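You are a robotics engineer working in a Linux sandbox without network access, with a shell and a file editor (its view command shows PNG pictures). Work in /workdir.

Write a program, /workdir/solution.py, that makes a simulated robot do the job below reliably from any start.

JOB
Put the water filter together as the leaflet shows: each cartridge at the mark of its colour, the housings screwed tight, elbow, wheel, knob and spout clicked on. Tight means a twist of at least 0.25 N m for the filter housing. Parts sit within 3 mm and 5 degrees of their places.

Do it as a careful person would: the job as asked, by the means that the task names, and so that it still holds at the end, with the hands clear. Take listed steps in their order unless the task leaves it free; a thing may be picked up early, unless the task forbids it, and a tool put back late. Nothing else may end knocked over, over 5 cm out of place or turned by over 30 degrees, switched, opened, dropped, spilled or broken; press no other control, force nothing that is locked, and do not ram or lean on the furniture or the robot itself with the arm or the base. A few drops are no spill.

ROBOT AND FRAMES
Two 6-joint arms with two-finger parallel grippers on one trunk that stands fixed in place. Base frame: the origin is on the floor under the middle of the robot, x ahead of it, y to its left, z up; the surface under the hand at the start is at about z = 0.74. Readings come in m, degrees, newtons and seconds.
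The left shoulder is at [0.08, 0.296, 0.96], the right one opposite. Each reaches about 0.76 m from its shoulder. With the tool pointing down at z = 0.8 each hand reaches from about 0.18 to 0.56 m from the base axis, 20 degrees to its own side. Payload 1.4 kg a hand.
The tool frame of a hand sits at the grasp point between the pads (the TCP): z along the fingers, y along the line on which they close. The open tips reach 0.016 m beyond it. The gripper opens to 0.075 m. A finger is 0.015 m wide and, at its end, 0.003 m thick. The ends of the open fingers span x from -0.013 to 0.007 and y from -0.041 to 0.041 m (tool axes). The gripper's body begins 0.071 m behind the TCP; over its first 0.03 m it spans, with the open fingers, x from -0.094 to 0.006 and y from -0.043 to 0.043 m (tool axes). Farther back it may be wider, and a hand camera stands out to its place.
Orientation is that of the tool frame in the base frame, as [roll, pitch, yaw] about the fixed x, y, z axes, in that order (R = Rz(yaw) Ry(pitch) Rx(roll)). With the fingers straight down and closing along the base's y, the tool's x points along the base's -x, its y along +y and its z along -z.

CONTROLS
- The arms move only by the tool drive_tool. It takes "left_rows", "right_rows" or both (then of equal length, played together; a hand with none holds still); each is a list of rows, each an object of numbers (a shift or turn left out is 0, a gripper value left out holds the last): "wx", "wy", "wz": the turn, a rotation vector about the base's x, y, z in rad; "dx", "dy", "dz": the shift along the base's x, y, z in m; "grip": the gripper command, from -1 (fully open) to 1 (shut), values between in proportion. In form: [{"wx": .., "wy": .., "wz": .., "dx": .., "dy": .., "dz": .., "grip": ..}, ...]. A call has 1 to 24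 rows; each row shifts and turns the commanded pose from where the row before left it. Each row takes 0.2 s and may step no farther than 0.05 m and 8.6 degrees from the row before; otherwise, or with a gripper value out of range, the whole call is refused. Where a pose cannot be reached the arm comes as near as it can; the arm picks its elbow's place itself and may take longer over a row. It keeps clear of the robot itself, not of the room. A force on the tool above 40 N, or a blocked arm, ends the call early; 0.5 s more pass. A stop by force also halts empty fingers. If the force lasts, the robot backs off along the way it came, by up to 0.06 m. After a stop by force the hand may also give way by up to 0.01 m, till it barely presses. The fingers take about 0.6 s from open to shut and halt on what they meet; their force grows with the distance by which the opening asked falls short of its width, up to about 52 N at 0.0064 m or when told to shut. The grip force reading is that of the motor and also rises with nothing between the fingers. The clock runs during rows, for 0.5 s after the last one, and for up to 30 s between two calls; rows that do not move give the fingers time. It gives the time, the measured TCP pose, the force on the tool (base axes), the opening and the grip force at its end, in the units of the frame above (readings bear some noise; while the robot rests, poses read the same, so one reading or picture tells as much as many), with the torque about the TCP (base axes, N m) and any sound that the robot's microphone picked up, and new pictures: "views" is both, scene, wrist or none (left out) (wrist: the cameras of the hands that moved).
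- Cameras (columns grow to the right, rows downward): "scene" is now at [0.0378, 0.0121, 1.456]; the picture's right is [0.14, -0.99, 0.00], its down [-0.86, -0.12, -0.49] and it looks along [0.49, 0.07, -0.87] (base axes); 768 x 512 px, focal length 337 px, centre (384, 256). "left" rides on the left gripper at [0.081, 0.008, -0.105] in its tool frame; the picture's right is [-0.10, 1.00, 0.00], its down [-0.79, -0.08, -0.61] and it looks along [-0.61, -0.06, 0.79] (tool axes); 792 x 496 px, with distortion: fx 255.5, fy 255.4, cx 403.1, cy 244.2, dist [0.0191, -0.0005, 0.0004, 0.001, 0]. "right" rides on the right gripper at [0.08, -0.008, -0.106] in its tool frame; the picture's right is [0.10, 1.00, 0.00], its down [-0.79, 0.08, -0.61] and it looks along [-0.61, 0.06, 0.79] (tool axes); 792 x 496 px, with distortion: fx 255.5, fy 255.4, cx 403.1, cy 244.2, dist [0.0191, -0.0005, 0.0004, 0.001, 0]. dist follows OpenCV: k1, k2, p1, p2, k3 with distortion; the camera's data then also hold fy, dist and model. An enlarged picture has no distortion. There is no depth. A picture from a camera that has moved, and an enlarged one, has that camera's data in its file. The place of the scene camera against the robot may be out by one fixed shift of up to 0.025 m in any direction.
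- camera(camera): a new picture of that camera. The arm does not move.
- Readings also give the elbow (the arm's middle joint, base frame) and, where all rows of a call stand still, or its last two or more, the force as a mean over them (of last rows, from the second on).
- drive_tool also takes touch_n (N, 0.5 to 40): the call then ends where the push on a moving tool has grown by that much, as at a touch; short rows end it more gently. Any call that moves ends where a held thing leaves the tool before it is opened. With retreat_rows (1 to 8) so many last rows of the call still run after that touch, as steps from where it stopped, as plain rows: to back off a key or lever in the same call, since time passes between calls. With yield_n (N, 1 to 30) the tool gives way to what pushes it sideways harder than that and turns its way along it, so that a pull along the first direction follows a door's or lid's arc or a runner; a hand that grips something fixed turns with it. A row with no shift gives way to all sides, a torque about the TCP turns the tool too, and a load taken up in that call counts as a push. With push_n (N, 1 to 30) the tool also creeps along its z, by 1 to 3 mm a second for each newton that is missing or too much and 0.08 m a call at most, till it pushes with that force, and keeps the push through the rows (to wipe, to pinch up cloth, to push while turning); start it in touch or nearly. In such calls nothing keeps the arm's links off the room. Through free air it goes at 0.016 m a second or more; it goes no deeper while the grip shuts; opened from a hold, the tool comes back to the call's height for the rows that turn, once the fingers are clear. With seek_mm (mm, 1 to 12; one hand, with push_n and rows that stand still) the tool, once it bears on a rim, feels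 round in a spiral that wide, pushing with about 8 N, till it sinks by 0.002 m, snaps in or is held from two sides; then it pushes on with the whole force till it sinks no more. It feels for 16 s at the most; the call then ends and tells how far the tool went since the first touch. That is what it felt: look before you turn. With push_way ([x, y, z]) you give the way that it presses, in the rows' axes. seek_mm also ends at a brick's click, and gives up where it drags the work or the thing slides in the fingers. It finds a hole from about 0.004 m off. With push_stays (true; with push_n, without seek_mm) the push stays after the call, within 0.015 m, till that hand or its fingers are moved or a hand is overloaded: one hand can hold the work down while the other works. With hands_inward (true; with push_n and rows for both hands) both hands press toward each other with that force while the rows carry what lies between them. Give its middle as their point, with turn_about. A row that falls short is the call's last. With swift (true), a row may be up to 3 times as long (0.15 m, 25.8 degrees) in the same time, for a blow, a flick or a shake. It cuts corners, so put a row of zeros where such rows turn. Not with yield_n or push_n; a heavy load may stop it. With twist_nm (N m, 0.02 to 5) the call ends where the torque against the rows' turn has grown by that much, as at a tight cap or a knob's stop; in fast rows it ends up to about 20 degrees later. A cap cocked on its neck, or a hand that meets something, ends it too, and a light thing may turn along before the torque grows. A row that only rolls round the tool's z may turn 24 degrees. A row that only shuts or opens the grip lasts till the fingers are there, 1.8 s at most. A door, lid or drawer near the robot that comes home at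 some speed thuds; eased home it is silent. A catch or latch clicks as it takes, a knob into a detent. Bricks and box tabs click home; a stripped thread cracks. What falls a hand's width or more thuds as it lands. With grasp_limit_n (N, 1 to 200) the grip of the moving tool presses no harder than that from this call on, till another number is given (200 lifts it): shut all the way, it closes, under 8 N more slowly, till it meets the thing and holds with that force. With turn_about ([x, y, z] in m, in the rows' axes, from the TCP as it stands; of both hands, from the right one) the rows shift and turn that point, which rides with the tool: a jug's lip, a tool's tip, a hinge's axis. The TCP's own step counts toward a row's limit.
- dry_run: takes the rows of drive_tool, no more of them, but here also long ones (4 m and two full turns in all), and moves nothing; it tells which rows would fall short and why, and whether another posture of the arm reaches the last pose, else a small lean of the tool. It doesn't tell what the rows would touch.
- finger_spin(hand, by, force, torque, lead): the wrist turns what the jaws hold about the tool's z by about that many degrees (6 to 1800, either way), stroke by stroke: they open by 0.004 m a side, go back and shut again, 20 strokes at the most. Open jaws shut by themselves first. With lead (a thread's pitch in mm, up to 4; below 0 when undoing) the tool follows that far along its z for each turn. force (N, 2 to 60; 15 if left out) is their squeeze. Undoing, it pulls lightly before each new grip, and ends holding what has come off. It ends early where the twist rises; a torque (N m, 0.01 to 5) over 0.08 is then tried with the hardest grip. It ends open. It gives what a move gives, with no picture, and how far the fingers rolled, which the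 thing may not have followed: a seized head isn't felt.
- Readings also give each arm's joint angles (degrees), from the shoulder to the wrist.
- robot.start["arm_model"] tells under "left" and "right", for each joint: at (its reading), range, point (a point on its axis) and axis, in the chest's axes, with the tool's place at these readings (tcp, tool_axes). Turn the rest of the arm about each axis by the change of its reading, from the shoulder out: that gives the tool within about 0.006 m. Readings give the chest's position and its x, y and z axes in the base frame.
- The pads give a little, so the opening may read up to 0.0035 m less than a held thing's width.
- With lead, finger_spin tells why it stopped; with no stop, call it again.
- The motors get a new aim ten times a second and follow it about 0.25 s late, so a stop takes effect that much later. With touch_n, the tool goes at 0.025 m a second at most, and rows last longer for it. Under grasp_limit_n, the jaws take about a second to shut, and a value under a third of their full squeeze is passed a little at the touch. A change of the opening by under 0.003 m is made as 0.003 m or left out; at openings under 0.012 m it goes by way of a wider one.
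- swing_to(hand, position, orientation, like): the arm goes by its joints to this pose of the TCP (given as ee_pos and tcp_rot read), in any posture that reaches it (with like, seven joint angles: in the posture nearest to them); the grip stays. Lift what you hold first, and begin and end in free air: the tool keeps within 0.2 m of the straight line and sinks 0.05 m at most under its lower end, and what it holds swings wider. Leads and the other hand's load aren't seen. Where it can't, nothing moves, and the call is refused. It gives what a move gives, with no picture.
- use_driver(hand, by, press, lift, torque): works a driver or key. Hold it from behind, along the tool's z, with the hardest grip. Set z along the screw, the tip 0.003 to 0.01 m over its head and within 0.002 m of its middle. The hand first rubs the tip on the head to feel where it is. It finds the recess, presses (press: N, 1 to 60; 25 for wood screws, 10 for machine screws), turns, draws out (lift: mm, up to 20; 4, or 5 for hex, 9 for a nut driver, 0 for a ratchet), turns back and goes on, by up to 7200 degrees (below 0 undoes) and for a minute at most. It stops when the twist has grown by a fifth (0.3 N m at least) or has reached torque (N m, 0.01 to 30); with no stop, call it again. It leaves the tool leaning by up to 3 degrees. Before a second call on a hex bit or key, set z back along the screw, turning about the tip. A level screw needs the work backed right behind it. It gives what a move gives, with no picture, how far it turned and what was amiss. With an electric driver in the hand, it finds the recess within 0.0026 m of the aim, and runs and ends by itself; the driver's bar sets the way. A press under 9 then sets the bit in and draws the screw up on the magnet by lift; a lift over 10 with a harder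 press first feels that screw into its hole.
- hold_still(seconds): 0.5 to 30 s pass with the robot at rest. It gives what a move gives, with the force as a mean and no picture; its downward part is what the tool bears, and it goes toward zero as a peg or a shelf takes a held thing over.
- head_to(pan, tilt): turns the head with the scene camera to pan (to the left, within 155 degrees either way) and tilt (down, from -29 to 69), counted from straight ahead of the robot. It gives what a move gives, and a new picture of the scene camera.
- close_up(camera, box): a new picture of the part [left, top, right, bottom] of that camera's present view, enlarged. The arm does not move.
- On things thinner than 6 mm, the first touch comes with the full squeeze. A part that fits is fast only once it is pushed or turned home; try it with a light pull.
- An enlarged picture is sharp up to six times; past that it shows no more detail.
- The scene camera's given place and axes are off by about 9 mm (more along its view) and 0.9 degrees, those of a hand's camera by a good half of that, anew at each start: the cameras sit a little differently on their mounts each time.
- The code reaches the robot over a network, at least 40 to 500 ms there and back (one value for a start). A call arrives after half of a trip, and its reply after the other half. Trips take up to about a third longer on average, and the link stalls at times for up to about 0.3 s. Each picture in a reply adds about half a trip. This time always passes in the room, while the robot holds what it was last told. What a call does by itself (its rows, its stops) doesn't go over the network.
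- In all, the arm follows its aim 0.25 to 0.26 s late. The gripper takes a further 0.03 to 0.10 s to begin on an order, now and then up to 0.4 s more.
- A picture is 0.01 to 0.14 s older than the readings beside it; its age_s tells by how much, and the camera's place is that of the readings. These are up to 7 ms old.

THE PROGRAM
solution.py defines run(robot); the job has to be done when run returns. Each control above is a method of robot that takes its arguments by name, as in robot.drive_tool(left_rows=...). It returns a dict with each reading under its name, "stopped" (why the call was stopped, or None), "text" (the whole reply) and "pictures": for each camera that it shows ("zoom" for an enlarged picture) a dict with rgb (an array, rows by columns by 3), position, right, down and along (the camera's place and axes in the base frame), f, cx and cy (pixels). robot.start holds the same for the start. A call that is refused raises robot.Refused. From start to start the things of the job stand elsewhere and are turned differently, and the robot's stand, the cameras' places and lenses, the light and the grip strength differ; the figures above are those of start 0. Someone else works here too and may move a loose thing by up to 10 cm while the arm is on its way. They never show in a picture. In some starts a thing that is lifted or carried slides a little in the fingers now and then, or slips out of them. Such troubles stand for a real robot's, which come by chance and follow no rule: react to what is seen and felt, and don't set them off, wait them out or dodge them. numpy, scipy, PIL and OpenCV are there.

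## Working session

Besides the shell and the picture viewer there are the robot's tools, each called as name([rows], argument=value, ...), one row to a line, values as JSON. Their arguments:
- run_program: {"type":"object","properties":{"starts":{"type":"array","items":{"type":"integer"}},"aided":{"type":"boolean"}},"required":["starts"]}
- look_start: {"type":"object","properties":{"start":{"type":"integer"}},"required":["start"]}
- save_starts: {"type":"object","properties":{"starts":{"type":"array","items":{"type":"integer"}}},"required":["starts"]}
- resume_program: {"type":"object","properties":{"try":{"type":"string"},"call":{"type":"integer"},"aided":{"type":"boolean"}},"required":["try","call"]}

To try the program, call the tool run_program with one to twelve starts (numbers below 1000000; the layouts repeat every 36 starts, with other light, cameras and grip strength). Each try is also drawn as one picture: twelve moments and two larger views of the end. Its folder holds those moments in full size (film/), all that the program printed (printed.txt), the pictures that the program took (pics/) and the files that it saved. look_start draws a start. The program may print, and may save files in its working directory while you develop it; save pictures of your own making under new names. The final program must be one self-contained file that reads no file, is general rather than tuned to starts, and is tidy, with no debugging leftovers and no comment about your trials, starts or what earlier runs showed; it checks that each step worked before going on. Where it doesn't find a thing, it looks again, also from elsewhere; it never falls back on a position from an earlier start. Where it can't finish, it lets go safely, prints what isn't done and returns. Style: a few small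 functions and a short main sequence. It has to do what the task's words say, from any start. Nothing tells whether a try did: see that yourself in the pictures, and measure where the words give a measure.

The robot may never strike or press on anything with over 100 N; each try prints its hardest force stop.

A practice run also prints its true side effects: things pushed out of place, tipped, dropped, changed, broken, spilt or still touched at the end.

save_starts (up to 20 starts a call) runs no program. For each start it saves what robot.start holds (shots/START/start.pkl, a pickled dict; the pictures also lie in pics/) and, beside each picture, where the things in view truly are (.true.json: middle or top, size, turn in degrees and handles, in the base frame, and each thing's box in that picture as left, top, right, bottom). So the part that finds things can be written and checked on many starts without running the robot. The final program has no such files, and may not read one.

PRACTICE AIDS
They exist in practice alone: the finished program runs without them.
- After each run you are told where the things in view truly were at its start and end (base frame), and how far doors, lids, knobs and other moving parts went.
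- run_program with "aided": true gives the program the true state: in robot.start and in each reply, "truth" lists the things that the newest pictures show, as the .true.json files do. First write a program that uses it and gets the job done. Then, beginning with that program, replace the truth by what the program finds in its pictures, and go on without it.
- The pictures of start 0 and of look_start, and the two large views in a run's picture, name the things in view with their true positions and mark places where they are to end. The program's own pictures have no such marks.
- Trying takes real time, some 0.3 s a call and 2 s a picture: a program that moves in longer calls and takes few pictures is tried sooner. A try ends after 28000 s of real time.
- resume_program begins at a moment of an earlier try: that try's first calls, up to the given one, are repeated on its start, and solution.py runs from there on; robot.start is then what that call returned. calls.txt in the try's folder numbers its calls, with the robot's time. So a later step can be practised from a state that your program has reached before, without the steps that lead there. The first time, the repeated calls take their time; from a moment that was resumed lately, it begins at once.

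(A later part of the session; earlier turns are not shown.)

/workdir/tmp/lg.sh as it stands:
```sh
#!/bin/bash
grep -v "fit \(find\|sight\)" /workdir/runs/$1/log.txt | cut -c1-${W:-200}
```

```bash
cd /workdir && W=190 tmp/lg.sh 043_start1076 | grep -v "  fit" | awk -F'[][ ]' '$2>=1300' | head -150
```

```text
[1307 1820s] match_turn best 0.0 [(0.79, 106, -0.5, 0.25), (0.53, 81, -0.0, 0.94), (0.49, 57, -0.7, 0.93), (0.73, 49, -0.2, 1.04)] TRUE {}
[1308 1827s] trued TRUE {}
[1309 1828s]    down 37 [-1.95 -0.26 37.38] [-2.8 -2.7 -0.5]
[1310 1829s]    down 34 [ 0.1   0.72 35.16] [-2.1 -2.4  0.5]
[1311 1830s]    down 31 [ 0.59  0.47 32.16] [-1.6 -1.1  0.5]
[1312 1831s]    down 28 [ 0.06 -0.3  27.68] [ 0.8  0.  -0.7]
[1313 1832s]    down 25 [ 0.22  0.11 27.08] [0.3 0.7 0. ]
[1314 1833s]    down 22 [-0.58  0.12 22.58] [0.2 0.7 0.1]
[1315 1834s]    down 19 [ 0.01  0.43 21.27] [-0.1  1.3 -0.1]
[1316 1834s]    down 16 [-1.    0.99 20.16] [-6.9 -6.9  2.4]
[1317 1835s]    down 13 [-0.79  1.62 19.85] [-8.3 -7.5  3. ]
[1318 1839s]   !! drive_tool None {'heard': 'snap'}
[1318 1839s]    coaxed [-6.89 -4.42 -2.53] [-0.2  1.5  2. ]
[1319 1841s]    relaxed [-3.56  0.16  0.25] [ 2.4  2.8 -1. ]
[1333 1874s] match_turn best 0.0 [(0.75, 115, 0.0, 0.33), (0.7, 128, 0.2, 0.58), (0.71, 118, 0.1, 0.54), (0.81, 124, -0.1, 0.33)] TRUE {}
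[1333 1874s] sight spout True 0.07477935573573723 TRUE {}
[1333 1874s] press grip left h-10 l66 [ 0.  0. 54.]
[1344 1899s] gripped spout 17.0 err [1.9  0.   0.16]
[1347 1899s] taken again 0.4038560355323053 TRUE {}
[1359 1927s] match_turn best 0.0 [(0.77, 39, -0.4, 1.26), (0.66, 47, -0.0, 0.81), (0.73, 107, 0.0, 0.89), (0.77, 61, -0.3, 0.42)] TRUE {}
[1359 1927s] sight spout True 0.23478362176248616 TRUE {}
[1360 1934s] set straight 0.3508034876854727 TRUE {}
[1361 1936s] press 7.0 off [-0.36  2.55 -2.6 ] tilt [ 0.81 -0.27  0.26] F [-0.5 -0.6  8.5] M [ 0.01  0.15 -0.03] w 16.8
[1362 1937s] press 8.5 off [-1.15  2.57 -3.29] tilt [ 0.81 -0.27  0.26] F [-3.4  0.1  7.6] M [-0.2  -0.24 -0.13] w 16.8
[1363 1938s] press 10.0 off [ 0.55  2.55 -3.78] tilt [ 0.92 -0.07  0.2 ] F [-8.9  0.3 11. ] M [-0.05 -0.28  0.11] w 16.8
[1364 1939s] press 11.5 off [ 0.04  2.39 -3.77] tilt [ 0.82 -0.15  0.28] F [-5.3  1.8 13. ] M [0.01 0.16 0.  ] w 16.8
[1365 1940s] press 13.0 off [ 1.05  2.49 -3.66] tilt [ 0.71 -0.18  0.37] F [-4.   0.2 12.8] M [-0.09  0.17 -0.09] w 16.8
[1366 1940s] press 14.5 off [ 0.06  2.59 -4.06] tilt [ 0.71 -0.19  0.37] F [-6.6  1.1 14.7] M [-0.07  0.22 -0.12] w 16.8
[1367 1941s] press 16.0 off [ 0.35  2.34 -4.14] tilt [ 0.62 -0.06  0.3 ] F [-9.9  2.1 15.7] M [ 0.02  0.07 -0.03] w 16.8
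[1368 1942s] press 17.5 off [-3.28  2.26 -4.12] tilt [ 0.43  0.17 -0.16] F [-11.9   5.3  16.9] M [-0.02 -0.02 -0.15] w 16.8
[1369 1944s] press 19.0 off [-4.72  2.26 -4.52] tilt [ 0.43  0.32 -0.32] F [-10.8   4.7  17.3] M [ 0.13  0.02 -0.02] w 16.8
[1370 1944s] press 20.5 off [-5.4   2.92 -5.5 ] tilt [ 0.54  0.55 -0.57] F [-12.2   6.4  19.1] M [ 0.18 -0.02 -0.06] w 16.8
[1371 1945s] press 22.0 off [-5.67  3.49 -6.21] tilt [ 0.74  0.59 -0.66] F [-13.2   7.   19.3] M [ 0.14 -0.14  0.05] w 16.8
[1372 1946s] press 23.5 off [-6.03  3.66 -6.59] tilt [ 0.64  0.63 -0.76] F [-11.8   8.2  19.6] M [ 0.09  0.03 -0.03] w 16.8
[1373 1947s] press 25.0 off [-6.47  3.45 -7.17] tilt [ 0.54  0.78 -0.83] F [-13.1   8.   22. ] M [ 0.16 -0.03  0.  ] w 17.0
[1374 1948s] press 26.5 off [-6.92  3.43 -7.65] tilt [ 0.54  0.94 -0.99] F [-16.6   9.1  24.3] M [ 0.19 -0.21  0.03] w 17.0
[1375 1949s] press 28.0 off [-7.06  3.72 -7.75] tilt [ 0.54  0.94 -1.09] F [-16.1   9.7  24.2] M [ 0.18 -0.22  0.04] w 17.0
[1376 1950s] press 29.5 off [-7.04  4.68 -9.95] tilt [ 0.94  0.98 -1.08] F [-19.6  10.6  24.8] M [ 0.22 -0.43 -0.04] w 17.0
[1377 1950s] press 31.0 off [ -7.63   5.69 -13.02] tilt [ 1.24  1.02 -1.17] F [-16.7   9.9  25.3] M [ 0.26 -0.21 -0.03] w 17.0
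[1379 1955s] relaxed off [-2.   -0.65  0.13] tilt [-1.17  0.5  -0.3 ] F [ 2.1 -0.1  0.6] M [ 0.02  0.15 -0.08] w 16.8
[1381 1959s] SETBACK Setback('the spout does not sit fast') ['persist', 'mount', 'plug']
[1402 1992s] match_turn best -2.0 [(0.79, 126, -0.3, 0.31), (0.78, 79, -1.5, 0.85), (0.87, 68, -2.0, 1.5), (0.8, 122, -0.2, 0.34)] TRUE {}
[1402 1992s] sight spout True -0.2590774104233849 TRUE {}
[1402 1992s] press grip left h-51 l67 [ 0.  0. 54.]
[1411 2014s] gripped spout 16.799999999999997 err [-0.02 -0.02  0.43]
[1414 2014s] taken again -0.2852081579997777 TRUE {}
[1427 2046s] match_turn best 2.0 [(0.76, 90, 0.9, 0.4), (0.68, 79, 0.7, 0.4), (0.83, 118, 2.7, 1.18), (0.84, 88, 0.9, 0.36)] TRUE {}
[1427 2046s] sight spout True 0.5206255930078076 TRUE {}
[1428 2053s] set straight 0.3942370989305679 TRUE {}
[1429 2055s] press 7.0 off [ 0.72  1.08 -2.11] tilt [ 0.3  -0.34  0.44] F [-1.7  0.2 10.1] M [0.22 0.1  0.11] w 16.8
[1430 2056s] press 8.5 off [-1.32  1.58 -2.43] tilt [ 0.51 -0.42  0.35] F [-2.5  1.3 10.1] M [ 0.15 -0.31  0.2 ] w 16.8
[1431 2057s] press 10.0 off [ 1.18  1.94 -3.11] tilt [ 0.56 -0.36  0.57] F [-1.2  0.9 11. ] M [ 0.28 -0.07  0.19] w 16.8
[1432 2058s] press 11.5 off [-0.46  2.83 -4.21] tilt [ 0.81 -0.38  0.4 ] F [-4.2  1.1 13.4] M [ 0.35 -0.19  0.15] w 16.8
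[1433 2058s] press 13.0 off [ 0.91  2.98 -4.4 ] tilt [ 0.85 -0.47  0.39] F [-3.6 -0.3 14. ] M [-0.01 -0.29  0.23] w 16.8
[1434 2059s] press 14.5 off [ 0.1   1.71 -3.99] tilt [ 0.3  -0.49  0.32] F [-3.7  1.6 14.2] M [ 0.21  0.01 -0.08] w 16.8
[1435 2060s] press 16.0 off [ 1.28  1.53 -4.49] tilt [ 0.22 -0.58  0.49] F [-9.2  1.2 16.7] M [0.14 0.04 0.04] w 16.8
[1436 2061s] press 17.5 off [-0.21  1.01 -4.28] tilt [ 0.12 -0.54  0.19] F [-10.4   1.7  17.9] M [ 0.04 -0.11  0.14] w 16.8
[1437 2062s] press 19.0 off [ 0.65  0.94 -4.68] tilt [ 0.09 -0.72  0.26] F [-12.4   2.1  18.6] M [ 0.13 -0.12  0.24] w 16.8
[1438 2063s] press 20.5 off [-0.43  0.78 -4.47] tilt [-0.11 -0.64  0.04] F [-11.5   2.8  19.9] M [0.05 0.05 0.32] w 16.8
[1439 2064s] press 22.0 off [-1.08  0.6  -4.87] tilt [-0.12 -0.79 -0.18] F [-17.1   5.   20.6] M [-0.17 -0.16  0.18] w 16.8
[1440 2064s] press 23.5 off [-1.64  0.14 -4.93] tilt [-0.37 -0.6  -0.48] F [-17.1   7.1  22.3] M [ 0.01 -0.08  0.16] w 16.8
[1441 2065s] press 25.0 off [-1.97 -0.18 -5.12] tilt [-0.59 -0.55 -0.41] F [-16.2   8.1  23.3] M [-0.07  0.08  0.08] w 16.8
[1442 2066s] press 26.5 off [-2.79 -0.05 -5.56] tilt [-0.63 -0.14 -1.05] F [-19.8   8.6  25.1] M [ 0.05 -0.1   0.22] w 16.8
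[1443 2067s] press 28.0 off [-3.17 -0.23 -5.95] tilt [-0.78 -0.15 -1.07] F [-18.7  10.1  26.2] M [-0.16 -0.05  0.12] w 16.8
[1444 2068s] press 29.5 off [-3.65 -0.26 -6.12] tilt [-1.   -0.09 -1.19] F [-16.8  10.6  26.7] M [-0.24  0.05  0.01] w 16.8
[1445 2069s] press 31.0 off [-3.83 -0.17 -6.82] tilt [-0.88 -0.11 -1.17] F [-19.3  11.2  28.3] M [-0.09 -0.04  0.15] w 16.8
[1447 2072s] relaxed off [-1.84 -1.41  0.37] tilt [-2.02  0.73 -1.3 ] F [2.8 1.2 0.5] M [ 0.    0.23 -0.22] w 16.8
[1449 2076s] SETBACK Setback('the spout does not sit fast') ['persist', 'mount', 'plug']
[1469 2107s] match_turn best 0.0 [(0.94, 81, -0.0, 1.44), (0.86, 92, 0.3, 0.51), (0.7, 76, 0.0, 1.5), (0.81, 122, 0.1, 0.34)] TRUE {}
[1469 2107s] sight spout True 0.19831194142485023 TRUE {}
[1469 2107s] press grip left h25 l58 [ 0.  0. 54.]
[1477 2128s] gripped spout 16.799999999999997 err [ 0.03 -0.61 -0.34]
[1480 2128s] taken again -0.47828253888837324 TRUE {}
[1492 2154s] match_turn best 0.0 [(0.71, 55, 0.2, 1.2), (0.73, 73, 0.5, 0.95), (0.7, 54, 0.1, 1.2), (0.27, 56, -0.0, 0.73)] TRUE {}
[1492 2154s] sight spout True -0.14034767326449885 TRUE {}
[1493 2162s] set straight -0.2554078492473057 TRUE {}
[1494 2164s] press 7.0 off [-0.58  2.32 -1.97] tilt [ 0.86  0.31 -0.57] F [ 0.  -0.1  7.7] M [0.03 0.26 0.04] w 16.8
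[1495 2165s] press 8.5 off [ 0.85  2.38 -2.57] tilt [ 0.99  0.28 -0.49] F [-1.  -0.4  8.9] M [-0.1  -0.04 -0.02] w 16.8
[1496 2166s] press 10.0 off [ 0.09  2.62 -2.95] tilt [ 0.91  0.22 -0.49] F [ 1.6 -0.8  9.8] M [0.02 0.25 0.02] w 16.8
[1497 2167s] press 11.5 off [-0.67  3.13 -3.73] tilt [ 0.79  0.21 -0.78] F [ 3.6 -1.2 11. ] M [0.17 0.28 0.07] w 16.8
[1498 2168s] press 13.0 off [-0.83  2.88 -4.13] tilt [ 0.74  0.3  -0.75] F [-3.2  0.2 12.7] M [ 0.14  0.03 -0.04] w 16.8
[1499 2169s] press 14.5 off [-2.24  2.09 -3.83] tilt [ 0.58  0.37 -0.91] F [-3.   0.1 13.3] M [ 0.02  0.05 -0.22] w 16.8
[1500 2170s] press 16.0 off [ 0.55  1.99 -4.22] tilt [ 0.63  0.29 -0.54] F [-8.8  0.9 16.3] M [-0.07 -0.15 -0.14] w 16.8
[1501 2171s] press 17.5 off [-3.64  1.92 -4.05] tilt [ 0.73  0.52 -0.9 ] F [-9.1  2.9 16.9] M [ 0.06 -0.24 -0.32] w 16.8
[1502 2172s] press 19.0 off [ 0.46  1.63 -4.23] tilt [ 0.67  0.43 -0.51] F [-11.5   0.1  19.3] M [ 0.05  0.05 -0.12] w 16.8
[1503 2173s] press 20.5 off [ 0.46  1.2  -4.21] tilt [ 0.41  0.45 -0.48] F [-10.2  -0.6  20. ] M [0.22 0.16 0.05] w 16.8
[1504 2174s] press 22.0 off [ 0.8   1.25 -4.51] tilt [ 0.44  0.4  -0.39] F [-13.3   0.7  20.5] M [ 0.17  0.05 -0.07] w 16.8
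[1505 2175s] press 23.5 off [-0.75  1.03 -4.62] tilt [ 0.45  0.58 -0.55] F [-15.4   2.3  23.1] M [ 0.16 -0.02 -0.17] w 16.8
[1506 2176s] press 25.0 off [-0.21  1.1  -4.92] tilt [ 0.47  0.54 -0.46] F [-15.6   1.1  24.2] M [ 0.18  0.07 -0.09] w 16.8
[1507 2176s] press 26.5 off [ 0.18  1.13 -5.6 ] tilt [ 0.47  0.54 -0.46] F [-17.5   1.3  24.2] M [ 0.22 -0.09 -0.13] w 16.8
[1508 2177s] press 28.0 off [ 0.06  1.03 -5.89] tilt [ 0.39  0.49 -0.26] F [-18.9   1.3  24.7] M [ 0.25 -0.22 -0.22] w 16.8
[1509 2178s] press 29.5 off [ 0.5   1.62 -7.28] tilt [ 0.55  0.42 -0.1 ] F [-18.5   0.5  27.2] M [ 0.16 -0.02 -0.17] w 16.8
[1510 2179s] press 31.0 off [ 1.07  2.05 -9.63] tilt [ 0.44  0.41 -0.09] F [-19.7  -0.8  26.6] M [ 0.4  -0.06  0.04] w 16.8
[1512 2182s] relaxed off [ 2.53 -0.9   0.38] tilt [-0.83 -0.42  0.49] F [-1.2 -1.4  2.3] M [-0.09  0.18  0.11] w 16.8
[1514 2186s] SETBACK Setback('the spout does not sit fast') ['persist', 'mount', 'plug']
[1537 2218s] match_turn best 0.0 [(0.0, 0, -0.0, 1.5), (0.86, 99, -0.1, 1.42), (0.71, 117, -0.1, 0.51), (0.81, 124, 0.0, 0.35)] TRUE {}
[1537 2218s] sight spout True -0.052009544844882884 TRUE {}
[1537 2218s] press grip left h-11 l58 [ 0.  0. 54.]
[1546 2240s] gripped spout 16.799999999999997 err [-1.23 -0.11  0.38]
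[1549 2240s] taken again 0.23830609668245006 TRUE {}
[1562 2270s] match_turn best 2.0 [(0.71, 63, 2.1, 0.89), (0.86, 36, 1.1, 1.0), (0.52, 109, 1.9, 0.91), (0.7, 53, 0.8, 0.51)] TRUE {}
[1562 2270s] sight spout True 1.6578138083561784 TRUE {}
[1563 2278s] set straight 1.2864235335507526 TRUE {}
[1564 2280s]   !! drive_tool None {'heard': 'pop'}
[1564 2280s] press 7.0 off [-0.05  3.38 -2.18] tilt [ 0.84  0.12 -0.14] F [-2.5  0.   9.5] M [-0.02  0.19  0.  ] w 16.8
[1565 2281s] press 8.5 off [-2.2   3.88 -2.78] tilt [ 1.04  0.15 -0.42] F [-2.4  0.3  9.3] M [-0.07  0.06 -0.02] w 16.8
[1566 2282s] press 10.0 off [-1.1   4.22 -3.06] tilt [ 0.96  0.31 -0.28] F [-2.5  0.1 11.5] M [-0.03  0.1  -0.02] w 16.8
[1567 2283s] press 11.5 off [ 0.83  3.64 -3.27] tilt [ 1.14  0.14 -0.02] F [-5.   0.3 12.6] M [-0.04  0.17  0.03] w 16.8
[1568 2284s] press 13.0 off [-1.7   3.57 -3.46] tilt [ 0.86  0.37 -0.37] F [-5.   0.8 12.7] M [0.01 0.15 0.02] w 16.8
[1569 2285s]   !! drive_tool None {'heard': 'snap'}
[1569 2285s] press 14.5 off [-1.96  3.13 -3.46] tilt [ 0.85  0.27 -0.4 ] F [-7.2  1.2 13.8] M [-0.12 -0.15 -0.11] w 16.8
[1571 2288s] relaxed off [-2.23  1.79  0.7 ] tilt [ 0.38  0.51 -0.45] F [-2.6  0.8  0.5] M [-0.09 -0.26 -0.01] w 16.8
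[1584 2311s] match_turn best -2.0 [(0.93, 90, -1.5, 0.55), (0.87, 89, -2.1, 0.78), (0.63, 95, -1.8, 0.29), (0.75, 122, -2.0, 0.38)] TRUE {}
[1584 2311s] sight spout True -1.8879770604423243 TRUE {}
[1585 2311s] cpu 181.927114822
```

```bash
cd /workdir && wc -l src/*.py && cat src/job.py
```

```text
  200 src/arm.py
  171 src/geom.py
  443 src/job.py
  240 src/parts.py
  231 src/plan.py
  204 src/survey.py
  335 src/vision.py
  312 src/work.py
 2136 total


# ---------------------------------------------------------------- keeping track of things

CLUTTER = Shape(box((150, 900), (-800, 800), (0, 920))), np.eye(4)
GAZE = 0, 53


def unknown(cell):
    return [thing for thing in cell.things if thing.local is None]


def clear_view(cell):
    for arm in cell.arms:
        if arm.held is None:
            park(arm, CLUTTER)


def survey(cell):
    """Finds the things whose places are not known: with the head turned three ways, and then with the hands."""
    for gaze in (GAZE, (22, 50), (-22, 50)):
        if unknown(cell):
            cell.head.turn(*gaze)
            view = cell.head.whole()
            cell.outline = table_top(view) if cell.outline is None else cell.outline
        for thing in unknown(cell):
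            cell.find(thing, cell.head, view)
            if thing is cell.base and thing.local is not None and not cell.head.level_known:
                thing.put(cell.head.level(thing.X))
                view = cell.head.whole()
                cell.outline = table_top(view)
    cell.head.turn(*GAZE)
    for arm, (y, heading) in itertools.product(cell.arms, ((0.55, -0.3), (0.12, 0.2))):
        if unknown(cell) and arm.sightings and arm.held is None:
            travel(arm, pose(tool_axes(heading * SIDE[arm.name], 0.25), (0.36, y * SIDE[arm.name], 1.0)), CLUTTER)
            view = arm.whole()
            for thing in unknown(cell):
                cell.find(thing, arm, view)
            park(arm, CLUTTER)


def strayed(thing):
    """Whether the head's camera shows that a loose thing has gone. One that has only shifted is followed."""
    cell = thing.cell
    if thing.local is None or thing.fast or thing is cell.leaflet or isinstance(thing.carrier, Arm):
        return False
    for shifts, yaw in [(3, 3)] + [(35, 10), (3, 3)] * (thing is cell.base):
        view = cell.head.zoom(apply(thing.X, thing.kind.corners), 0.01 + 3 * shifts * MM)
        fit = cell.fit(thing, thing.X, [view], doubt((shifts, shifts, 3 if thing.carrier else 1), (0.5, 0.5, yaw)))
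        change = norm(apply(fit.X - thing.X, thing.kind.middle)) + 0.1 * angle_between(fit.X[:3, 0], thing.X[:3, 0])
        if merit(fit) > 0.55 and change > 4 * MM:
            say('shifted', thing.kind.name, (fit.X - thing.X)[:3, 3] / MM)
            thing.put(fit.X, thing.carrier)
        if fit.count < 25 or shifts == 3 and fit.share > (0.7 if thing is cell.base else 0.45):
            return False
    return True


def review(cell, *wanted):
    """Checks that the loose things are where they were, and looks for those that have gone or are wanted."""
    gone = [thing for thing in cell.things if strayed(thing)]
    if gone or any(thing.local is None for thing in wanted):
        clear_view(cell)
        former = {thing: (thing.local, thing.carrier) for thing in gone if strayed(thing)}
        say('gone', [thing.kind.name for thing in gone], [thing.kind.name for thing in former], [thing.kind.name for thing in unknown(cell)])
        for thing in former:
            thing.forget()
        survey(cell)
        for thing, (local, carrier) in former.items():
            if thing.local is None:
                thing.local, thing.carrier = local, carrier
            elif thing is cell.base and local[:3, 0] @ thing.X[:3, 0] < 0:
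                thing.put(thing.X @ pose(rz(math.pi)))
    for thing in wanted:
        if thing.local is None:
            raise Setback(f"the {thing.kind.name} is nowhere to be seen")


def calibrate(arm):
    """Learns where the fingers are in the hand's camera, and where that camera truly is as the arm moves."""
    cell = arm.cell
    clear_view(cell)
    review(cell, cell.base)
    X, T, arm.sightings = cell.base.X, arm.tool(), []
    view = arm.zoom(apply(T, lattice((-0.03, 0.005), (-0.055, 0.055), (-0.03, 0.016))), 0.015)
    view = View(view.picture, inv(T) @ view.T)
    fit = Fit(finger_shape(arm.width / MM), np.eye(4), [view], np.zeros(3), doubt(5, 0.4))
    if fit.share > 0.6:
        arm.sight(fit, np.eye(4), view.T, doubt(0.2, 1), True)
    marks = apply(X, lattice((-0.17, -0.1, -0.015, 0.07, 0.16), (-0.04, 0.03), DECK * MM))
    stops = lookouts(arm, marks, 8, cell.chance)
    for i in range(len(stops)):
        travel(arm, arm.tool(stops.pop(0 if i == 0 else norm(stops - arm.q).argmin())))
        view = arm.zoom(marks, 0.04)
        spread = doubt(*[(14, 3), (14, 3), (10, 2.5), (7, 1.5), (5, 1)][min(len(arm.sightings), 4)])
        fit = Fit(BASE.shape, X, [view.behind(cell.bodies(cell.base))], view.eye + 0.12 * view.T[:3, 2], spread)
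        if fit.share > 0.6:
            arm.sight(fit, X, view.T, doubt(0.4, 0.1))
    park(arm)
    if len(arm.sightings) < 5 or strayed(cell.base) or (cell.base.X != X).any():
        raise Setback(f"the {arm.name} arm could not be calibrated on the base")


def read_marks(cell):
    """Puts the cartridges in the order of the marks of their colours."""
    marks = np.array([lattice((x - 8, x, x + 8), -46, DECK) for x in NECKS]) * MM
    view = cell.head.zoom(apply(cell.base.X, marks.reshape(-1, 3)), 0.04)
    mark, deck = [np.median(sample(view.log, view.pixels(apply(cell.base.X, marks + (x, 0, 0)))), 1)
                  for x in (0, 0.035)]
    tint = (mark - deck) @ TINT + WHITE
    say('marks', tint.round(2).tolist())
    cell.cartridges = min(itertools.permutations(cell.cartridges),
                          key=lambda order: norm(tint - [c.kind.colour for c in order]).sum())


def back_off(arm, empty):
    """Lifts a hand clear of its work; to empty it, puts down on the table what it still holds."""
    if arm.held is not None:
        arm.jaws(0)
        listen(arm, arm.held)
        if not grips_it(arm, arm.way):
            arm.held.forget()
            arm.held = None
        elif arm.held.fast:
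            let_go(arm, arm.cell.base)
    if arm.held is None and arm.squeeze > 5:
        arm.jaws(arm.width + 0.012)
    for _ in range(5):
        T = raised(arm.tool(), 0.025)
        if clearance(arm, arm.q[None], arm.width, obstacles(arm), load_of(arm))[0] > 0.025 or margin(arm.joints(T)) < 0:
            break
        arm.glide(T)
    if empty and arm.held is not None:
        set_down(arm, Plan(arm.held, arm.held.seat, 0.02).bring(arm, aside=True)[1])


def stand_back(cell, empty=True):
    for arm in cell.arms:
        back_off(arm, empty)
    clear_view(cell)


def persist(cell, task, *args):
    """Does a task, backing off and starting anew after each setback, for a number of times."""
    for arm in cell.arms:
        arm.mishaps = []
    for left in range(6, -1, -1):
        try:
            if left < 6:
                stand_back(cell, empty=left % 2 == 0)
            return task(*args)
        except (Setback, cell.robot.Refused, ValueError, cv2.error) as trouble:
            say('SETBACK', repr(trouble), [f.name for f in traceback.extract_tb(trouble.__traceback__)])
            snap_whole(*cell.arms, cell.head)
            for arm in cell.arms:
                arm.mishaps.append(arm.tool())
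            if not left:
                raise Setback(trouble)


# ---------------------------------------------------------------- the leaflet's steps

PITCH, TIGHT = 3 * MM, 0.4


def inspect(arm, ring, seat):
    """Sees how a ring has landed round its neck: flat, on the rim, or hanging from it."""
    base, ring.local = arm.cell.base, raised(seat, 0.008)
    look_at_base(arm, seat)
    view = close_view(arm, ring)
    guesses = [seat, raised(seat, 0.016), *seat @ pose(rz(circle(6))) @ shift(0, 0, 9) @ pose(rx(14 * DEG))]
    fit = max((arm.cell.fit(ring, base.X @ X, [view], doubt(2, 4)) for X in guesses), key=merit)
    report(fit, 'inspect')
    if fit.share < 0.5:
        raise Setback("the ring is not round its neck")
    ring.put(fit.X, base)
    state(arm, ring, seat, 'inspected')
    ring.fast = (ring.local - seat)[2, 3] < 3 * MM and ring.local[2, 2] > math.cos(4.5 * DEG)


def push_down(ring, seat):
    """Wipes a hanging ring's high side outwards off the neck's rim with the shut fingers; gives the arm."""
    base, (normal, middle) = ring.cell.base, ring.local[:3, 2:].T
    out = unit((seat[:3, 3] - middle - 0.01 * normal) * (1, 1, 0))
    high = middle + 0.028 * unit(out - normal * (normal @ out)) + 3.5 * MM * normal
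    spot = copy.copy(ring)
    spot.local = pose(p=high + 5 * MM * UP)
    arm, way = best_hold(spot, TOUCHES)
    say('push down', arm.name, desc(spot.X @ way.T), out, (high - seat[:3, 3]) / MM)
    park(arm.cell.other(arm))
    travel(arm, above(spot.X @ way.T))
    arm.jaws(0)
    look_at_base(arm, seat)
    stops = [spot.local[:3, 3], high - 5 * MM * UP, seat[:3, 3] + 0.029 * out + 0.009 * UP]
    over, down, outside = base.X @ pose(spot.local[:3, :3], stops) @ way.T
    arm.settle(over, way.pad)
    snap(arm, ring.middle, 'push', 0.05)
    for T in (down, outside):
        arm.glide(T, 0.1, free=False)
        say('pushed', apply(arm.tool() - T, way.pad) / MM, arm.force)
        snap(arm, ring.middle, 'pushed', 0.05)
    arm.glide(pose(p=(over - outside)[:3, 3] * UP) @ outside)
    withdraw(arm, 0.013)
    return arm


def lay(ring, seat):
    """Lets a ring drop over its neck from just above it, and pushes it down if it hangs."""
    if ring.carrier is not ring.cell.base:
        arm, over = fetch(ring, raised(seat, 0.02), 0.004)
        fingertips = -apply(inv(ring.local), PROBES)[:, 2].min()
        hover(arm, over, max(0, fingertips - 3 * MM))
        let_go(arm, ring.cell.base)
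        inspect(arm, ring, seat)
    for _ in range(3):
        if not ring.fast:
            inspect(push_down(ring, seat), ring, seat)
    if not ring.fast:
        raise Setback("the ring hangs on its neck")
    ring.local = seat


def stand(housing, seat):
    """Lowers a housing over its cartridge till it rests on the thread."""
    base = housing.cell.base
    arm, resting = fetch(housing, raised(seat, 0.0125), 0.08)
    hover(arm, resting, 0.084)
    if arm.glide(holding_at(arm, base.X @ resting, 0.03), touch_n=15):
        raise Setback("the housing has met something on its way down")
    line_up(arm, resting, 0.024)
    descend(arm, base.X @ resting, 0.008)
    if coax(arm, base.X @ resting) > 0.011:
        raise Setback("the housing does not go down to its neck")
    let_go(arm, base)
    housing.local = resting


def turn_down(arm, housing, way, angle, pace):
    """One stroke at a housing's cap; gives the twist with which it has ended."""
    def turned():
        return bearing((inv(housing.X) @ arm.tool() @ inv(way.T))[:3, 0])

    shut(arm, housing, way)
    resists = wind(arm, housing, way, 0, angle, pace, 3, twist_nm=0.3)
    say('   turned %.0f' % (turned() / DEG), 'torque %.2f' % twist(arm, housing), resists, step_between(housing.X @ pose(rz(turned())) @ way.T, arm.tool(), apply(arm.tool(), way.pad)) / np.repeat((MM, DEG), 3), arm.force, arm.torque)
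    at = turned()
    for _ in range(8 if resists else 0):
        if twist(arm, housing) < 1.25 * TIGHT and at > angle - 8 * DEG:
            wind(arm, housing, way, at, at - 2.5 * DEG, 0.3, 3)
            at -= 2.5 * DEG
            say('   step %.1f %.1f' % (at / DEG, turned() / DEG), 'torque %.2f' % twist(arm, housing), arm.force, arm.torque)
    reached = twist(arm, housing)
    arm.press(arm.tool(), way.pad, np.zeros(3))
    arm.jaws(way.opening)
    wind(arm, housing, way, turned(), 0, 1)
    return reached


def screw(housing, seat):
    """Stands a housing on its neck and turns it by its cap, stroke by stroke, till it is down and tight."""
    if housing.carrier is not housing.cell.base:
        stand(housing, seat)
    housing.local = raised(seat, (housing.local - seat)[2, 3])
    arm, way, angle = stroke(housing, CAP_GRIPS, -120 * DEG)
    say('stroke', arm.name, desc(housing.X @ way.T), angle / DEG)
    approach(arm, housing, way)
    tight = False
    for count in range(int(-6 * 360 * DEG / angle)):
        if count % 3 == 0 or tight:
            height = measure(arm, housing, seat)[2]
        housing.local = raised(seat, max(height, 4 * MM))
        if tight:
            break
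        arm.settle(housing.X @ way.T, way.pad, 2 * MM, 2)
        tight = turn_down(arm, housing, way, angle, 1 if height > 6.5 * MM else 0.5) >= TIGHT
        height += PITCH * angle / (2 * math.pi)
    withdraw(arm, way.opening)
    housing.fast = tight and height < 6.5 * MM
    if not housing.fast:
        raise Setback("the housing is not screwed down")


def turn_on(thing, seat):
    """The angle by which a thing is turned on its seat."""
    return bearing((inv(thing.cell.base.X @ seat) @ thing.X)[:3, 0])


def sight(thing, seat):
    """Sees how a part is turned on its seat; gives whether it was seen clearly."""
    seen = match_turn(thing, look_round(thing, seat), UP, thing.X[:3, 3], 24)
    say('sight', thing.kind.name, seen, turn_on(thing, seat) / DEG, true_turn())
    return seen


def swivel(spout, seat):
    """Turns the spout in its socket till one more hold can set it right; gives the arm and the way for that."""
    for _ in range(7):
        spout.local = leaning(seat, turn_on(spout, seat), 0 if spout.fast else 2)
        if not sight(spout, seat):
            raise Setback("the spout is not in its socket")
        yaw, angles = turn_on(spout, seat), swivels(spout, seat)
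        nearest = angles[(np.abs(wrap(angles - yaw)) + 0.01 * np.abs(angles)).argmin()]
        wrong = nearest + wrap(yaw - nearest)
        if abs(wrong) < 12 * DEG or spout.fast:
            with suppress(Setback):
                return stroke(spout, SPOUT.grips, -wrong)[:2]
        spout.local = seat @ pose(rz(wrong))
        arm, way, angle = stroke(spout, SWIVEL_GRIPS, -wrong - math.copysign(2 * DEG, wrong))
        say('swivel', wrong / DEG, arm.name, desc(spout.X @ way.T), way.at / MM, angle / DEG)
        spout.local = leaning(seat, wrong, 2)
        approach(arm, spout, way)
        shut(arm, spout, way)
        spout.local = seat @ pose(rz(wrong))
        wind(arm, spout, way, 0, angle, 0.5)
        spout.local = seat @ pose(rz(wrong + angle))
        withdraw(arm, way.opening)
        listen(arm, spout)
    raise Setback("the spout does not turn")


def loosen(arm, thing, seat):
    """Twists and rocks a held part that has clicked on askew till it pops off, and eases it up."""
    X, sense = thing.X, -np.sign(turn_on(thing, seat))
    for effort in range(1, 9):
        rock = (thing.kind is SPOUT) * 0.7 * effort * (-1) ** effort * arm.tool()[:3, 1]
        arm.press(holding_at(arm, X @ pose(rz(sense * effort * 1.5 * DEG))), arm.way.pad, 3 * UP + rock)
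        listen(arm, thing)
        state(arm, thing, seat, 'loosen %d' % effort)
        if not thing.fast:
            break
    thing.fast = False
    arm.glide(holding_at(arm, pose(thing.X[:3, :3], X[:3, 3]), 4 * MM), free=False)
    state(arm, thing, seat, 'loose')


def take_again(thing, seat):
    """Grips a part that stands on its seat, and sets it straight; gives the arm."""
    arm, way = swivel(thing, seat) if thing.kind is SPOUT else best_hold(thing, thing.kind.grips)
    say('press grip', arm.name, desc(thing.X @ way.T), way.at / MM)
    take(arm, thing, way)
    if thing.fast:
        loosen(arm, thing, seat)
    look_at_base(arm, seat)
    look_in_hand(arm)
    say('taken again', turn_on(thing, seat) / DEG, true_turn())
    for _ in range(3):
        if thing.kind is SPOUT:
            sight(thing, seat)
        if thing.kind is ELBOW:
            look(arm, thing, (1, 1, 1), 6)
            say('elbow seen', turn_on(thing, seat) / DEG, true_turn())
        straight = thing.kind.round or abs(turn_on(thing, seat)) < 2 * DEG
        height = (thing.X - arm.cell.base.X @ seat)[2, 3]
        arm.glide(holding_at(arm, arm.cell.base.X @ as_turned(thing, seat), height), free=False)
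        say('set straight', turn_on(thing, seat) / DEG, true_turn())
        if straight:
            break
    return arm


def as_turned(thing, seat):
    """A seat, turned as the thing is if that is round."""
    return seat @ pose(rz(thing.kind.round * turn_on(thing, seat)))


def plug(thing, seat, depth):
    """Puts a part on its pin or in its socket and presses it home: till it clicks, or a cartridge till it is down."""
    base, clicks = thing.cell.base, thing.kind not in CARTRIDGES
    if thing.carrier is not base:
        arm, turned = fetch(thing, seat, depth)
        insert(arm, turned, depth)
        if thing.kind is SPOUT:
            let_go(arm, base)
            thing.local = turned
    if thing.carrier is base:
        arm = take_again(thing, seat)
    seat = as_turned(thing, seat)
    push_home(arm, seat, 31 if clicks else 12)
    let_go(arm, base)
    listen(arm, thing)
    thing.local = seat
    if not clicks:
        off = measure(arm, thing, seat)
        thing.fast = norm(off[:2]) < 3 * MM and off[2] < 2.5 * MM and norm(off[3:5]) < 4.5 * DEG
    if not thing.fast:
        raise Setback(f"the {thing.kind.name} does not sit fast")
    thing.local = seat


def steps(cell):
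    """The steps in the leaflet's order: what is done, with which part, and that part's seat on the base."""
    def leftwards(X):
        return X[1, 3]

    necks = [shift(x, 0, DECK) for x in NECKS]
    order = sorted(range(3), key=lambda i: leftwards(cell.base.X @ necks[i]))
    rings, housings = [sorted(things, key=lambda thing: 0 if thing.local is None else leftwards(thing.X))
                       for things in (cell.rings, cell.housings)]
    return [*[(lay, ring, necks[i]) for ring, i in zip(rings, order)],
            *[(partial(plug, depth=0.024), cell.cartridges[i], necks[i]) for i in order],
            *[(screw, housing, necks[i]) for housing, i in zip(housings[::-1], order[::-1])],
            (partial(plug, depth=0.014), cell.elbow, shift(-170, 28, DECK) @ pose(rz(math.pi))),
            (partial(plug, depth=0.008), cell.wheel, shift(-170, -28, DECK)),
            (partial(plug, depth=0.012), cell.knob, shift(160, -28, DECK)),
            (partial(plug, depth=0.022), cell.spout, shift(160, 30, DECK) @ pose(rz(-math.pi / 2)))]


def sits_right(thing):
    return thing.fast and (thing.kind.round or abs(turn_on(thing, thing.seat)) < 3.5 * DEG)


def mount(step, thing, seat):
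    """Does one step, going on from where its part is now: on the table, in a hand or on its seat."""
    cell = thing.cell
    review(cell, thing)
    thing.seat = seat
    if not thing.fast and not isinstance(thing.carrier, Arm):
        off = inv(cell.base.X @ seat) @ thing.X
        seated = norm(off[:2, 3]) < 4 * MM + 0.15 * thing.kind.radius and off[2, 3] < 0.022 and off[2, 2] > 0.85
        thing.put(thing.X, cell.base if seated else None)
    if not sits_right(thing):
        step(thing, seat)
    if not thing.kind.round:
        sight(thing, seat)
    if not sits_right(thing):
        raise Setback(f"the {thing.kind.name} has clicked on askew")


def run(robot):
    cell = Cell(robot)
    try:
        for arm in cell.arms:
            persist(cell, calibrate, arm)
        persist(cell, survey, cell)
        read_marks(cell)
        for step in steps(cell):
            persist(cell, mount, *step)
    except Setback as trouble:
        print(f"Stopped: {trouble}.")
    with suppress(Setback):
        persist(cell, stand_back, cell)
    undone = [thing.kind.name for thing in cell.things if thing.kind.grips and not sits_right(thing)]
    print("Not mounted: " + ", ".join(undone) if undone else "The water filter is put together.")
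```

```bash
cd /workdir && cat src/work.py
```

```text
# ---------------------------------------------------------------- handling


def close_view(eye, thing):
    return eye.zoom(apply(thing.X, thing.kind.corners), 0.02, 0.2 * MM)


def look(arm, thing, shifts, yaw):
    """Refines a thing's pose, known to so many mm and degrees, with the hand's camera. On its seat it may lean."""
    lean, pivot = (0.7, thing.middle) if thing.carrier is None else (3, thing.X[:3, 3])
    fit = arm.cell.fit(thing, thing.X, [close_view(arm, thing)], doubt(shifts, (lean, lean, yaw)), pivot)
    if fit.share < 0.5 and fit.count >= 25:
        raise Setback(f"the {thing.kind.name} is not where it was")
    thing.put(fit.X, thing.carrier)


def look_in_hand(arm):
    """Refines the pose of what the hand holds, which may have slid in the fingers; gives how much it has changed."""
    thing, T = arm.held, arm.tool()
    X, view, pad, axes = thing.X, close_view(arm, thing), apply(T, arm.way.pad), T[:3, :3]
    fit = arm.cell.fit(thing, T @ arm.grasp, [view], doubt((1, 0.5, 1), 1, axes), pad)
    roll, swings = (7, (0, -25, 25)) if thing.kind is RING else (1.5, (0, -25, 25, -50, 50))
    for swing in np.radians(swings):
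        guess = nudged(T @ arm.grasp, np.r_[0, 0, 0, swing * axes[:, 1]], pad)
        loose = arm.cell.fit(thing, guess, [view], doubt((6, 0.7, 6), (roll, 12, roll), axes), pad)
        if merit(loose) > merit(fit) + (0.2 if thing.kind is SPOUT else 0.08):
            fit, arm.grasp = loose, inv(T) @ loose.X
        if fit.share > 0.6:
            break
    if fit.share < 0.45:
        raise Setback(f"the {thing.kind.name} has shifted in the fingers")
    thing.put(fit.X, arm)
    return norm(apply(fit.X - X, thing.kind.corners)).max()


def look_at_base(arm, seat):
    """Refines the base's pose with the head's camera, and then round a seat with the hand's."""
    cell, base, shares = arm.cell, arm.cell.base, []
    base.put(raised(upright(base.X), TABLE - base.X[2, 3]))
    patch = seat[:3, 3] * (1, 1, 0) + lattice((-0.05, 0.05), (-0.04, 0.04), DECK * MM)
    for eye, points, spread in ((cell.head, BASE.corners, doubt((4, 4, 0.1), (0.05, 0.05, 1.5))),
                                (arm, patch, doubt(1.3, 0.4))):
        fit = cell.fit(base, base.X, [eye.zoom(apply(base.X, points), 0.02)], spread, apply(base.X, seat[:3, 3]))
        if fit.count >= 40:
            shares.append(fit.share)
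            base.put(fit.X if fit.share > 0.6 else base.X)
    if max(shares, default=1) < 0.6:
        raise Setback("the base is not where it was")


def look_round(thing, seat):
    """Views of a thing at its seat from several sides, for one so shiny that a single view can mislead."""
    cell, views, corners = thing.cell, [], apply(thing.X, thing.kind.corners)
    arm, other = sorted(cell.arms, key=lambda arm: (arm.held is thing, norm(FOOT[arm.name] - thing.middle)))
    if other.held is None:
        park(other)
    for q in lookouts(arm, corners, 3, cell.chance):
        with suppress(Setback):
            travel(arm, arm.tool(q))
            views.append(arm.zoom(corners, 0.04))
    park(arm)
    look_at_base(arm, seat)
    return [view.behind(cell.bodies(thing)) for view in views + [cell.head.zoom(corners, 0.04)]]


def match_turn(thing, views, axis, pivot, most):
    """Turns a thing about an axis, by at most so many degrees, as the views show it; gives whether that is clear."""
    def turned(angle):
        return nudged(thing.X, np.r_[0, 0, 0, angle * axis], pivot)

    def fits(angle, turn):
        return [Fit(thing.kind.shape, turned(angle), [view], pivot, doubt(1.8, turn)) for view in views]

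    best = max(np.radians(range(-most, most + 1, 2)),
               key=lambda angle: sum(f.count * (f.share - 0.4) for f in fits(angle, 0.9)))
    clear = [fit for fit in fits(best, 1.5)
             if merit(fit) > 0.55 and axis @ fit.covariance[3:, 3:] @ axis < (1.2 * DEG) ** 2]
    say('match_turn', 'best %.1f' % (best / DEG), [(round(f.share, 2), f.count, round(float(step_between(thing.X, f.X, pivot)[3:] @ axis) / DEG, 1), round(float(axis @ f.covariance[3:, 3:] @ axis) ** .5 / DEG, 2)) for f in fits(best, 1.5)], true_turn())
    if clear:
        thing.put(turned(np.median([step_between(thing.X, fit.X, pivot)[3:] @ axis for fit in clear])), thing.carrier)
    return bool(clear)


def approach(arm, thing, way):
    """Brings the open fingers round a thing."""
    park(arm.cell.other(arm))
    arm.heard = ""
    travel(arm, above(thing.X @ way.T))
    arm.jaws(way.opening)
    look(arm, thing, (5, 5, 1.2), 5)
    arm.glide(arm.within_reach(above(thing.X @ way.T, 0.03), way.pad))
    look(arm, thing, (1.5, 1.5, 1), 2)
    T = arm.within_reach(thing.X @ way.T, way.pad)
    arm.glide(T, 0.15)
    arm.settle(T, way.pad, 1.2 * MM, 3)


def grips_it(arm, way):
    return max(way.width - 4.5 * MM, 0.8 * MM) < arm.width < way.width + 3 * MM


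def shut(arm, thing, way):
    arm.jaws(0)
    say('gripped', thing.kind.name, arm.width / MM, 'err', apply(inv(thing.X @ way.T) @ arm.tool(), way.pad) / MM - way.pad / MM)
    if not grips_it(arm, way):
        arm.jaws(way.opening)
        raise Setback(f"the fingers missed the {thing.kind.name}")


def take(arm, thing, way):
    """Grips a thing, which the fingers centre between them."""
    approach(arm, thing, way)
    shut(arm, thing, way)
    thing.origin = thing.X
    thing.put(thing.X, arm)
    thing.local = pose(p=(0, -apply(thing.local, way.at)[1], 0)) @ thing.local
    arm.held, arm.way, arm.grasp = thing, way, thing.local
    listen(arm, thing)


def pick(thing, arm, way, T):
    thing.put(T @ inv(way.T))
    take(arm, thing, way)
    T = arm.tool()
    for height in (0.008, 0.02, 0.05):
        arm.glide(raised(T, height), 0.2)
    if not grips_it(arm, way):
        raise Setback(f"the {thing.kind.name} has slipped from the fingers")


def let_go(arm, carrier=None):
    arm.held.put(arm.held.X, carrier)
    arm.held = None
    withdraw(arm, np.clip(arm.way.width + SLACK, 0.013, arm.way.opening))


def withdraw(arm, opening):
    arm.jaws(opening)
    arm.follow(arm.line(arm.tool(), above(arm.tool(), 0.07)).clip(Q_LOW, Q_HIGH), 0.2)


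def holding_at(arm, X, height=0.0):
    """The tool's pose with which the held thing is so high over pose X."""
    return raised(X, height) @ inv(arm.held.local)


def descend(arm, X, clear):
    """Lowers the held thing in short steps towards pose X till it is borne; above `clear` it is steered."""
    forces, before = [], (arm.held.X - X)[2, 3]
    for height in np.arange(before - 3 * MM, -0.02, -3 * MM):
        arm.glide(holding_at(arm, X, height), 0.1, free=False)
        off = (arm.held.X - X)[:3, 3]
        say('   down %.0f' % (height / MM), off / MM, arm.force)
        if not forces or clear < off[2] < before - MM:
            lag = off[2] - height
            arm.aim = arm.joints(pose(p=0.7 * off * (1, 1, 0)) @ arm.tool(arm.aim))
        forces.append(arm.force[2])
        if forces[-1] > np.median(forces) + 3 or off[2] - height > lag + (5 if off[2] < clear else 7) * MM:
            break
        before = off[2]


def lean_on(arm, X, *forces):
    """Exerts one force after another with the foot of the held thing where it is, keeping it turned as pose X."""
    arm.press(holding_at(arm, pose(X[:3, :3], arm.held.X[:3, 3])), arm.held.local[:3, 3], *forces)


def coax(arm, X):
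    """Works the held thing down to pose X with a light push that circles; gives how high over X it stops sinking."""
    before, height, sway = np.inf, (arm.held.X - X)[2, 3], 1.2 if arm.held.kind is SPOUT else 2.5
    while 2 * MM < height < before - MM:
        lean_on(arm, X, *(sway * rz(2 * circle(16))[..., 0] - 5 * UP), -5 * UP)
        say('   coaxed', (arm.held.X - X)[:3, 3] / MM, arm.force)
        lean_on(arm, X, 0 * UP)
        before, height = height, (arm.held.X - X)[2, 3]
        say('   relaxed', (arm.held.X - X)[:3, 3] / MM, arm.force)
    return height


def bear_down(arm, X, force):
    """Presses the held thing down at pose X, pushing aside no more than it takes to keep the soft arm near its aim."""
    T, foot, forces = holding_at(arm, X), arm.held.local[:3, 3], force * lattice(*[np.linspace(-0.6, 0.6, 49)] * 2, -1)
    aims = arm.straining(T, foot, forces)
    excess = [norm((arm.tool(aims) - T)[:, :3, 3]) - 0.097,
              0.5 * (np.abs(aims - arm.joints(T)).max(1) - 10 * DEG), -margin(aims)]
    arm.press(T, foot, forces[(norm(forces[:, :2]) + 1000 * np.clip(excess, 0, None).sum(0)).argmin()])


def set_down(arm, X):
    """Puts the held thing down at pose X."""
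    thing = arm.held
    travel(arm, holding_at(arm, X, 0.045 if thing.kind is SPOUT else 0.025))
    with suppress(Setback):
        look_in_hand(arm)
    descend(arm, X, 4 * MM)
    lean_on(arm, X, 0 * UP)
    if (thing.X - X)[2, 3] > 0.015:
        raise Setback(f"something is in the way of the {thing.kind.name}")
    let_go(arm)
    thing.put(pose(X[:3, :3], np.r_[thing.X[:2, 3], X[2, 3]]))
    look(arm, thing, (2, 2, 1.2), 4)


def fetch(thing, seat, depth):
    """Brings a thing over its seat; gives the arm, and the seat turned as the thing is."""
    plan = Plan(thing, seat, depth + 0.012)
    for _ in range(7):
        if not isinstance(thing.carrier, Arm):
            choice = plan.take()
            say('take', thing.kind.name, choice[0].name, desc(choice[2]), choice[1].at / MM)
            pick(thing, *choice)
        arm = thing.carrier
        final, X = plan.bring(arm)
        say('bring', final, desc(holding_at(arm, X)), X[:3, 3])
        if not final:
            set_down(arm, X)
            continue
        turned = inv(thing.cell.base.X) @ X
        travel(arm, holding_at(arm, X, depth + 0.025))
        look_at_base(arm, seat)
        if look_in_hand(arm) < 4 * MM:
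            return arm, pose(rz(bearing(turned[:3, 0])), seat[:3, 3])
    raise Setback(f"the {thing.kind.name} could not be brought to its place")


def line_up(arm, seat, height):
    """Brings the held thing to a height over its seat, and sees anew where both are."""
    arm.glide(holding_at(arm, arm.cell.base.X @ seat, height))
    look_at_base(arm, seat)
    look_in_hand(arm)
    state(arm, arm.held, seat, 'lined up')


def hover(arm, seat, height):
    """Holds the held thing just over its seat, at a height."""
    line_up(arm, seat, height + 2 * MM)
    arm.settle(holding_at(arm, arm.cell.base.X @ seat, height), arm.held.local[:3, 3], vertical=0.3)
    state(arm, arm.held, seat, 'hovers')


def insert(arm, seat, depth):
    """Lowers the held thing onto its seat. Where it stays on the rim, it tries the likeliest spot that is left."""
    def catches(aims):
        return np.exp(-(norm(spots - aims[..., None, :]) / (1.5 * MM)) ** 2)

    thing, spots = arm.held, lattice(*[np.linspace(-6, 6, 25) * MM] * 2, 0)
    # The jaws centre the thing and the camera sees it best along the line on which they close.
    across = arm.tool()[:3, 1]
    odds = np.exp(-norm(spots + np.outer(spots @ across, across)) / (2.6 * MM))
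    for _ in range(10):
        if thing.kind is SPOUT:
            match_turn(thing, look_round(thing, seat), arm.tool()[:3, 1], apply(arm.tool(), arm.way.pad), 20)
            arm.glide(holding_at(arm, arm.cell.base.X @ seat, depth + 0.015))
            say('trued', true_turn())
        aside = spots[(catches(spots) @ odds).argmax()]
        X = pose(p=aside) @ arm.cell.base.X @ seat
        descend(arm, X, depth)
        if coax(arm, X) < depth / 2 and norm((thing.X - X)[:2, 3]) < 8 * MM:
            return
        odds *= 1 - 0.9 * catches(aside)
        line_up(arm, seat, depth + 0.022)
    raise Setback(f"the {thing.kind.name} does not go on")


def push_home(arm, seat, limit):
    """Presses the held thing onto its seat harder and harder, till it clicks or the force has reached the limit.

    If it pops off again as the hand eases, it is pressed on anew, and the hand eases less.
    """
    thing, X = arm.held, arm.cell.base.X @ seat
    for left_over in (0.5, 1.5, 2.5):
        for force in np.arange(7, limit + 1, 1.5):
            with suppress(Setback):
                bear_down(arm, X, force)
            state(arm, arm.held, seat, 'press %.1f' % force)
            listen(arm, thing)
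            if thing.fast or not grips_it(arm, arm.way):
                break
        for force in (4, left_over):
            lean_on(arm, thing.X, -force * UP)
        state(arm, arm.held, seat, 'relaxed')
        clicked = thing.fast
        listen(arm, thing)
        if thing.fast or not clicked:
            break


def listen(arm, thing):
    """Notes whether a thing has last clicked on or popped off."""
    on, off, arm.heard = arm.heard.rfind("snap"), arm.heard.rfind("pop"), ""
    thing.fast = thing.fast if on == off else on > off


def measure(arm, thing, seat):
    """How far a thing on the base is from its seat, as a shift and a turn in the base's axes."""
    look_at_base(arm, seat)
    look(arm, thing, (1, 1, 2.5), 1)
    state(arm, thing, seat, 'measured')
    return step_between(seat, thing.local, seat[:3, 3])


def wind(arm, thing, way, start, end, pace, down=0.0, **options):
    """Turns the hand about the axis of a thing on its seat, pressing down."""
    q = arm.joints(thing.X @ pose(rz(np.linspace(start, end, 16))) @ way.T)
    return arm.follow(q + torques(arm.name, q, -down * UP, way.pad) / STIFFNESS, pace, free=not down, **options)


def twist(arm, thing):
    """The torque with which a thing resists being turned clockwise."""
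    return (arm.torque + np.cross((arm.tool() - thing.X)[:3, 3], arm.force))[2]
```

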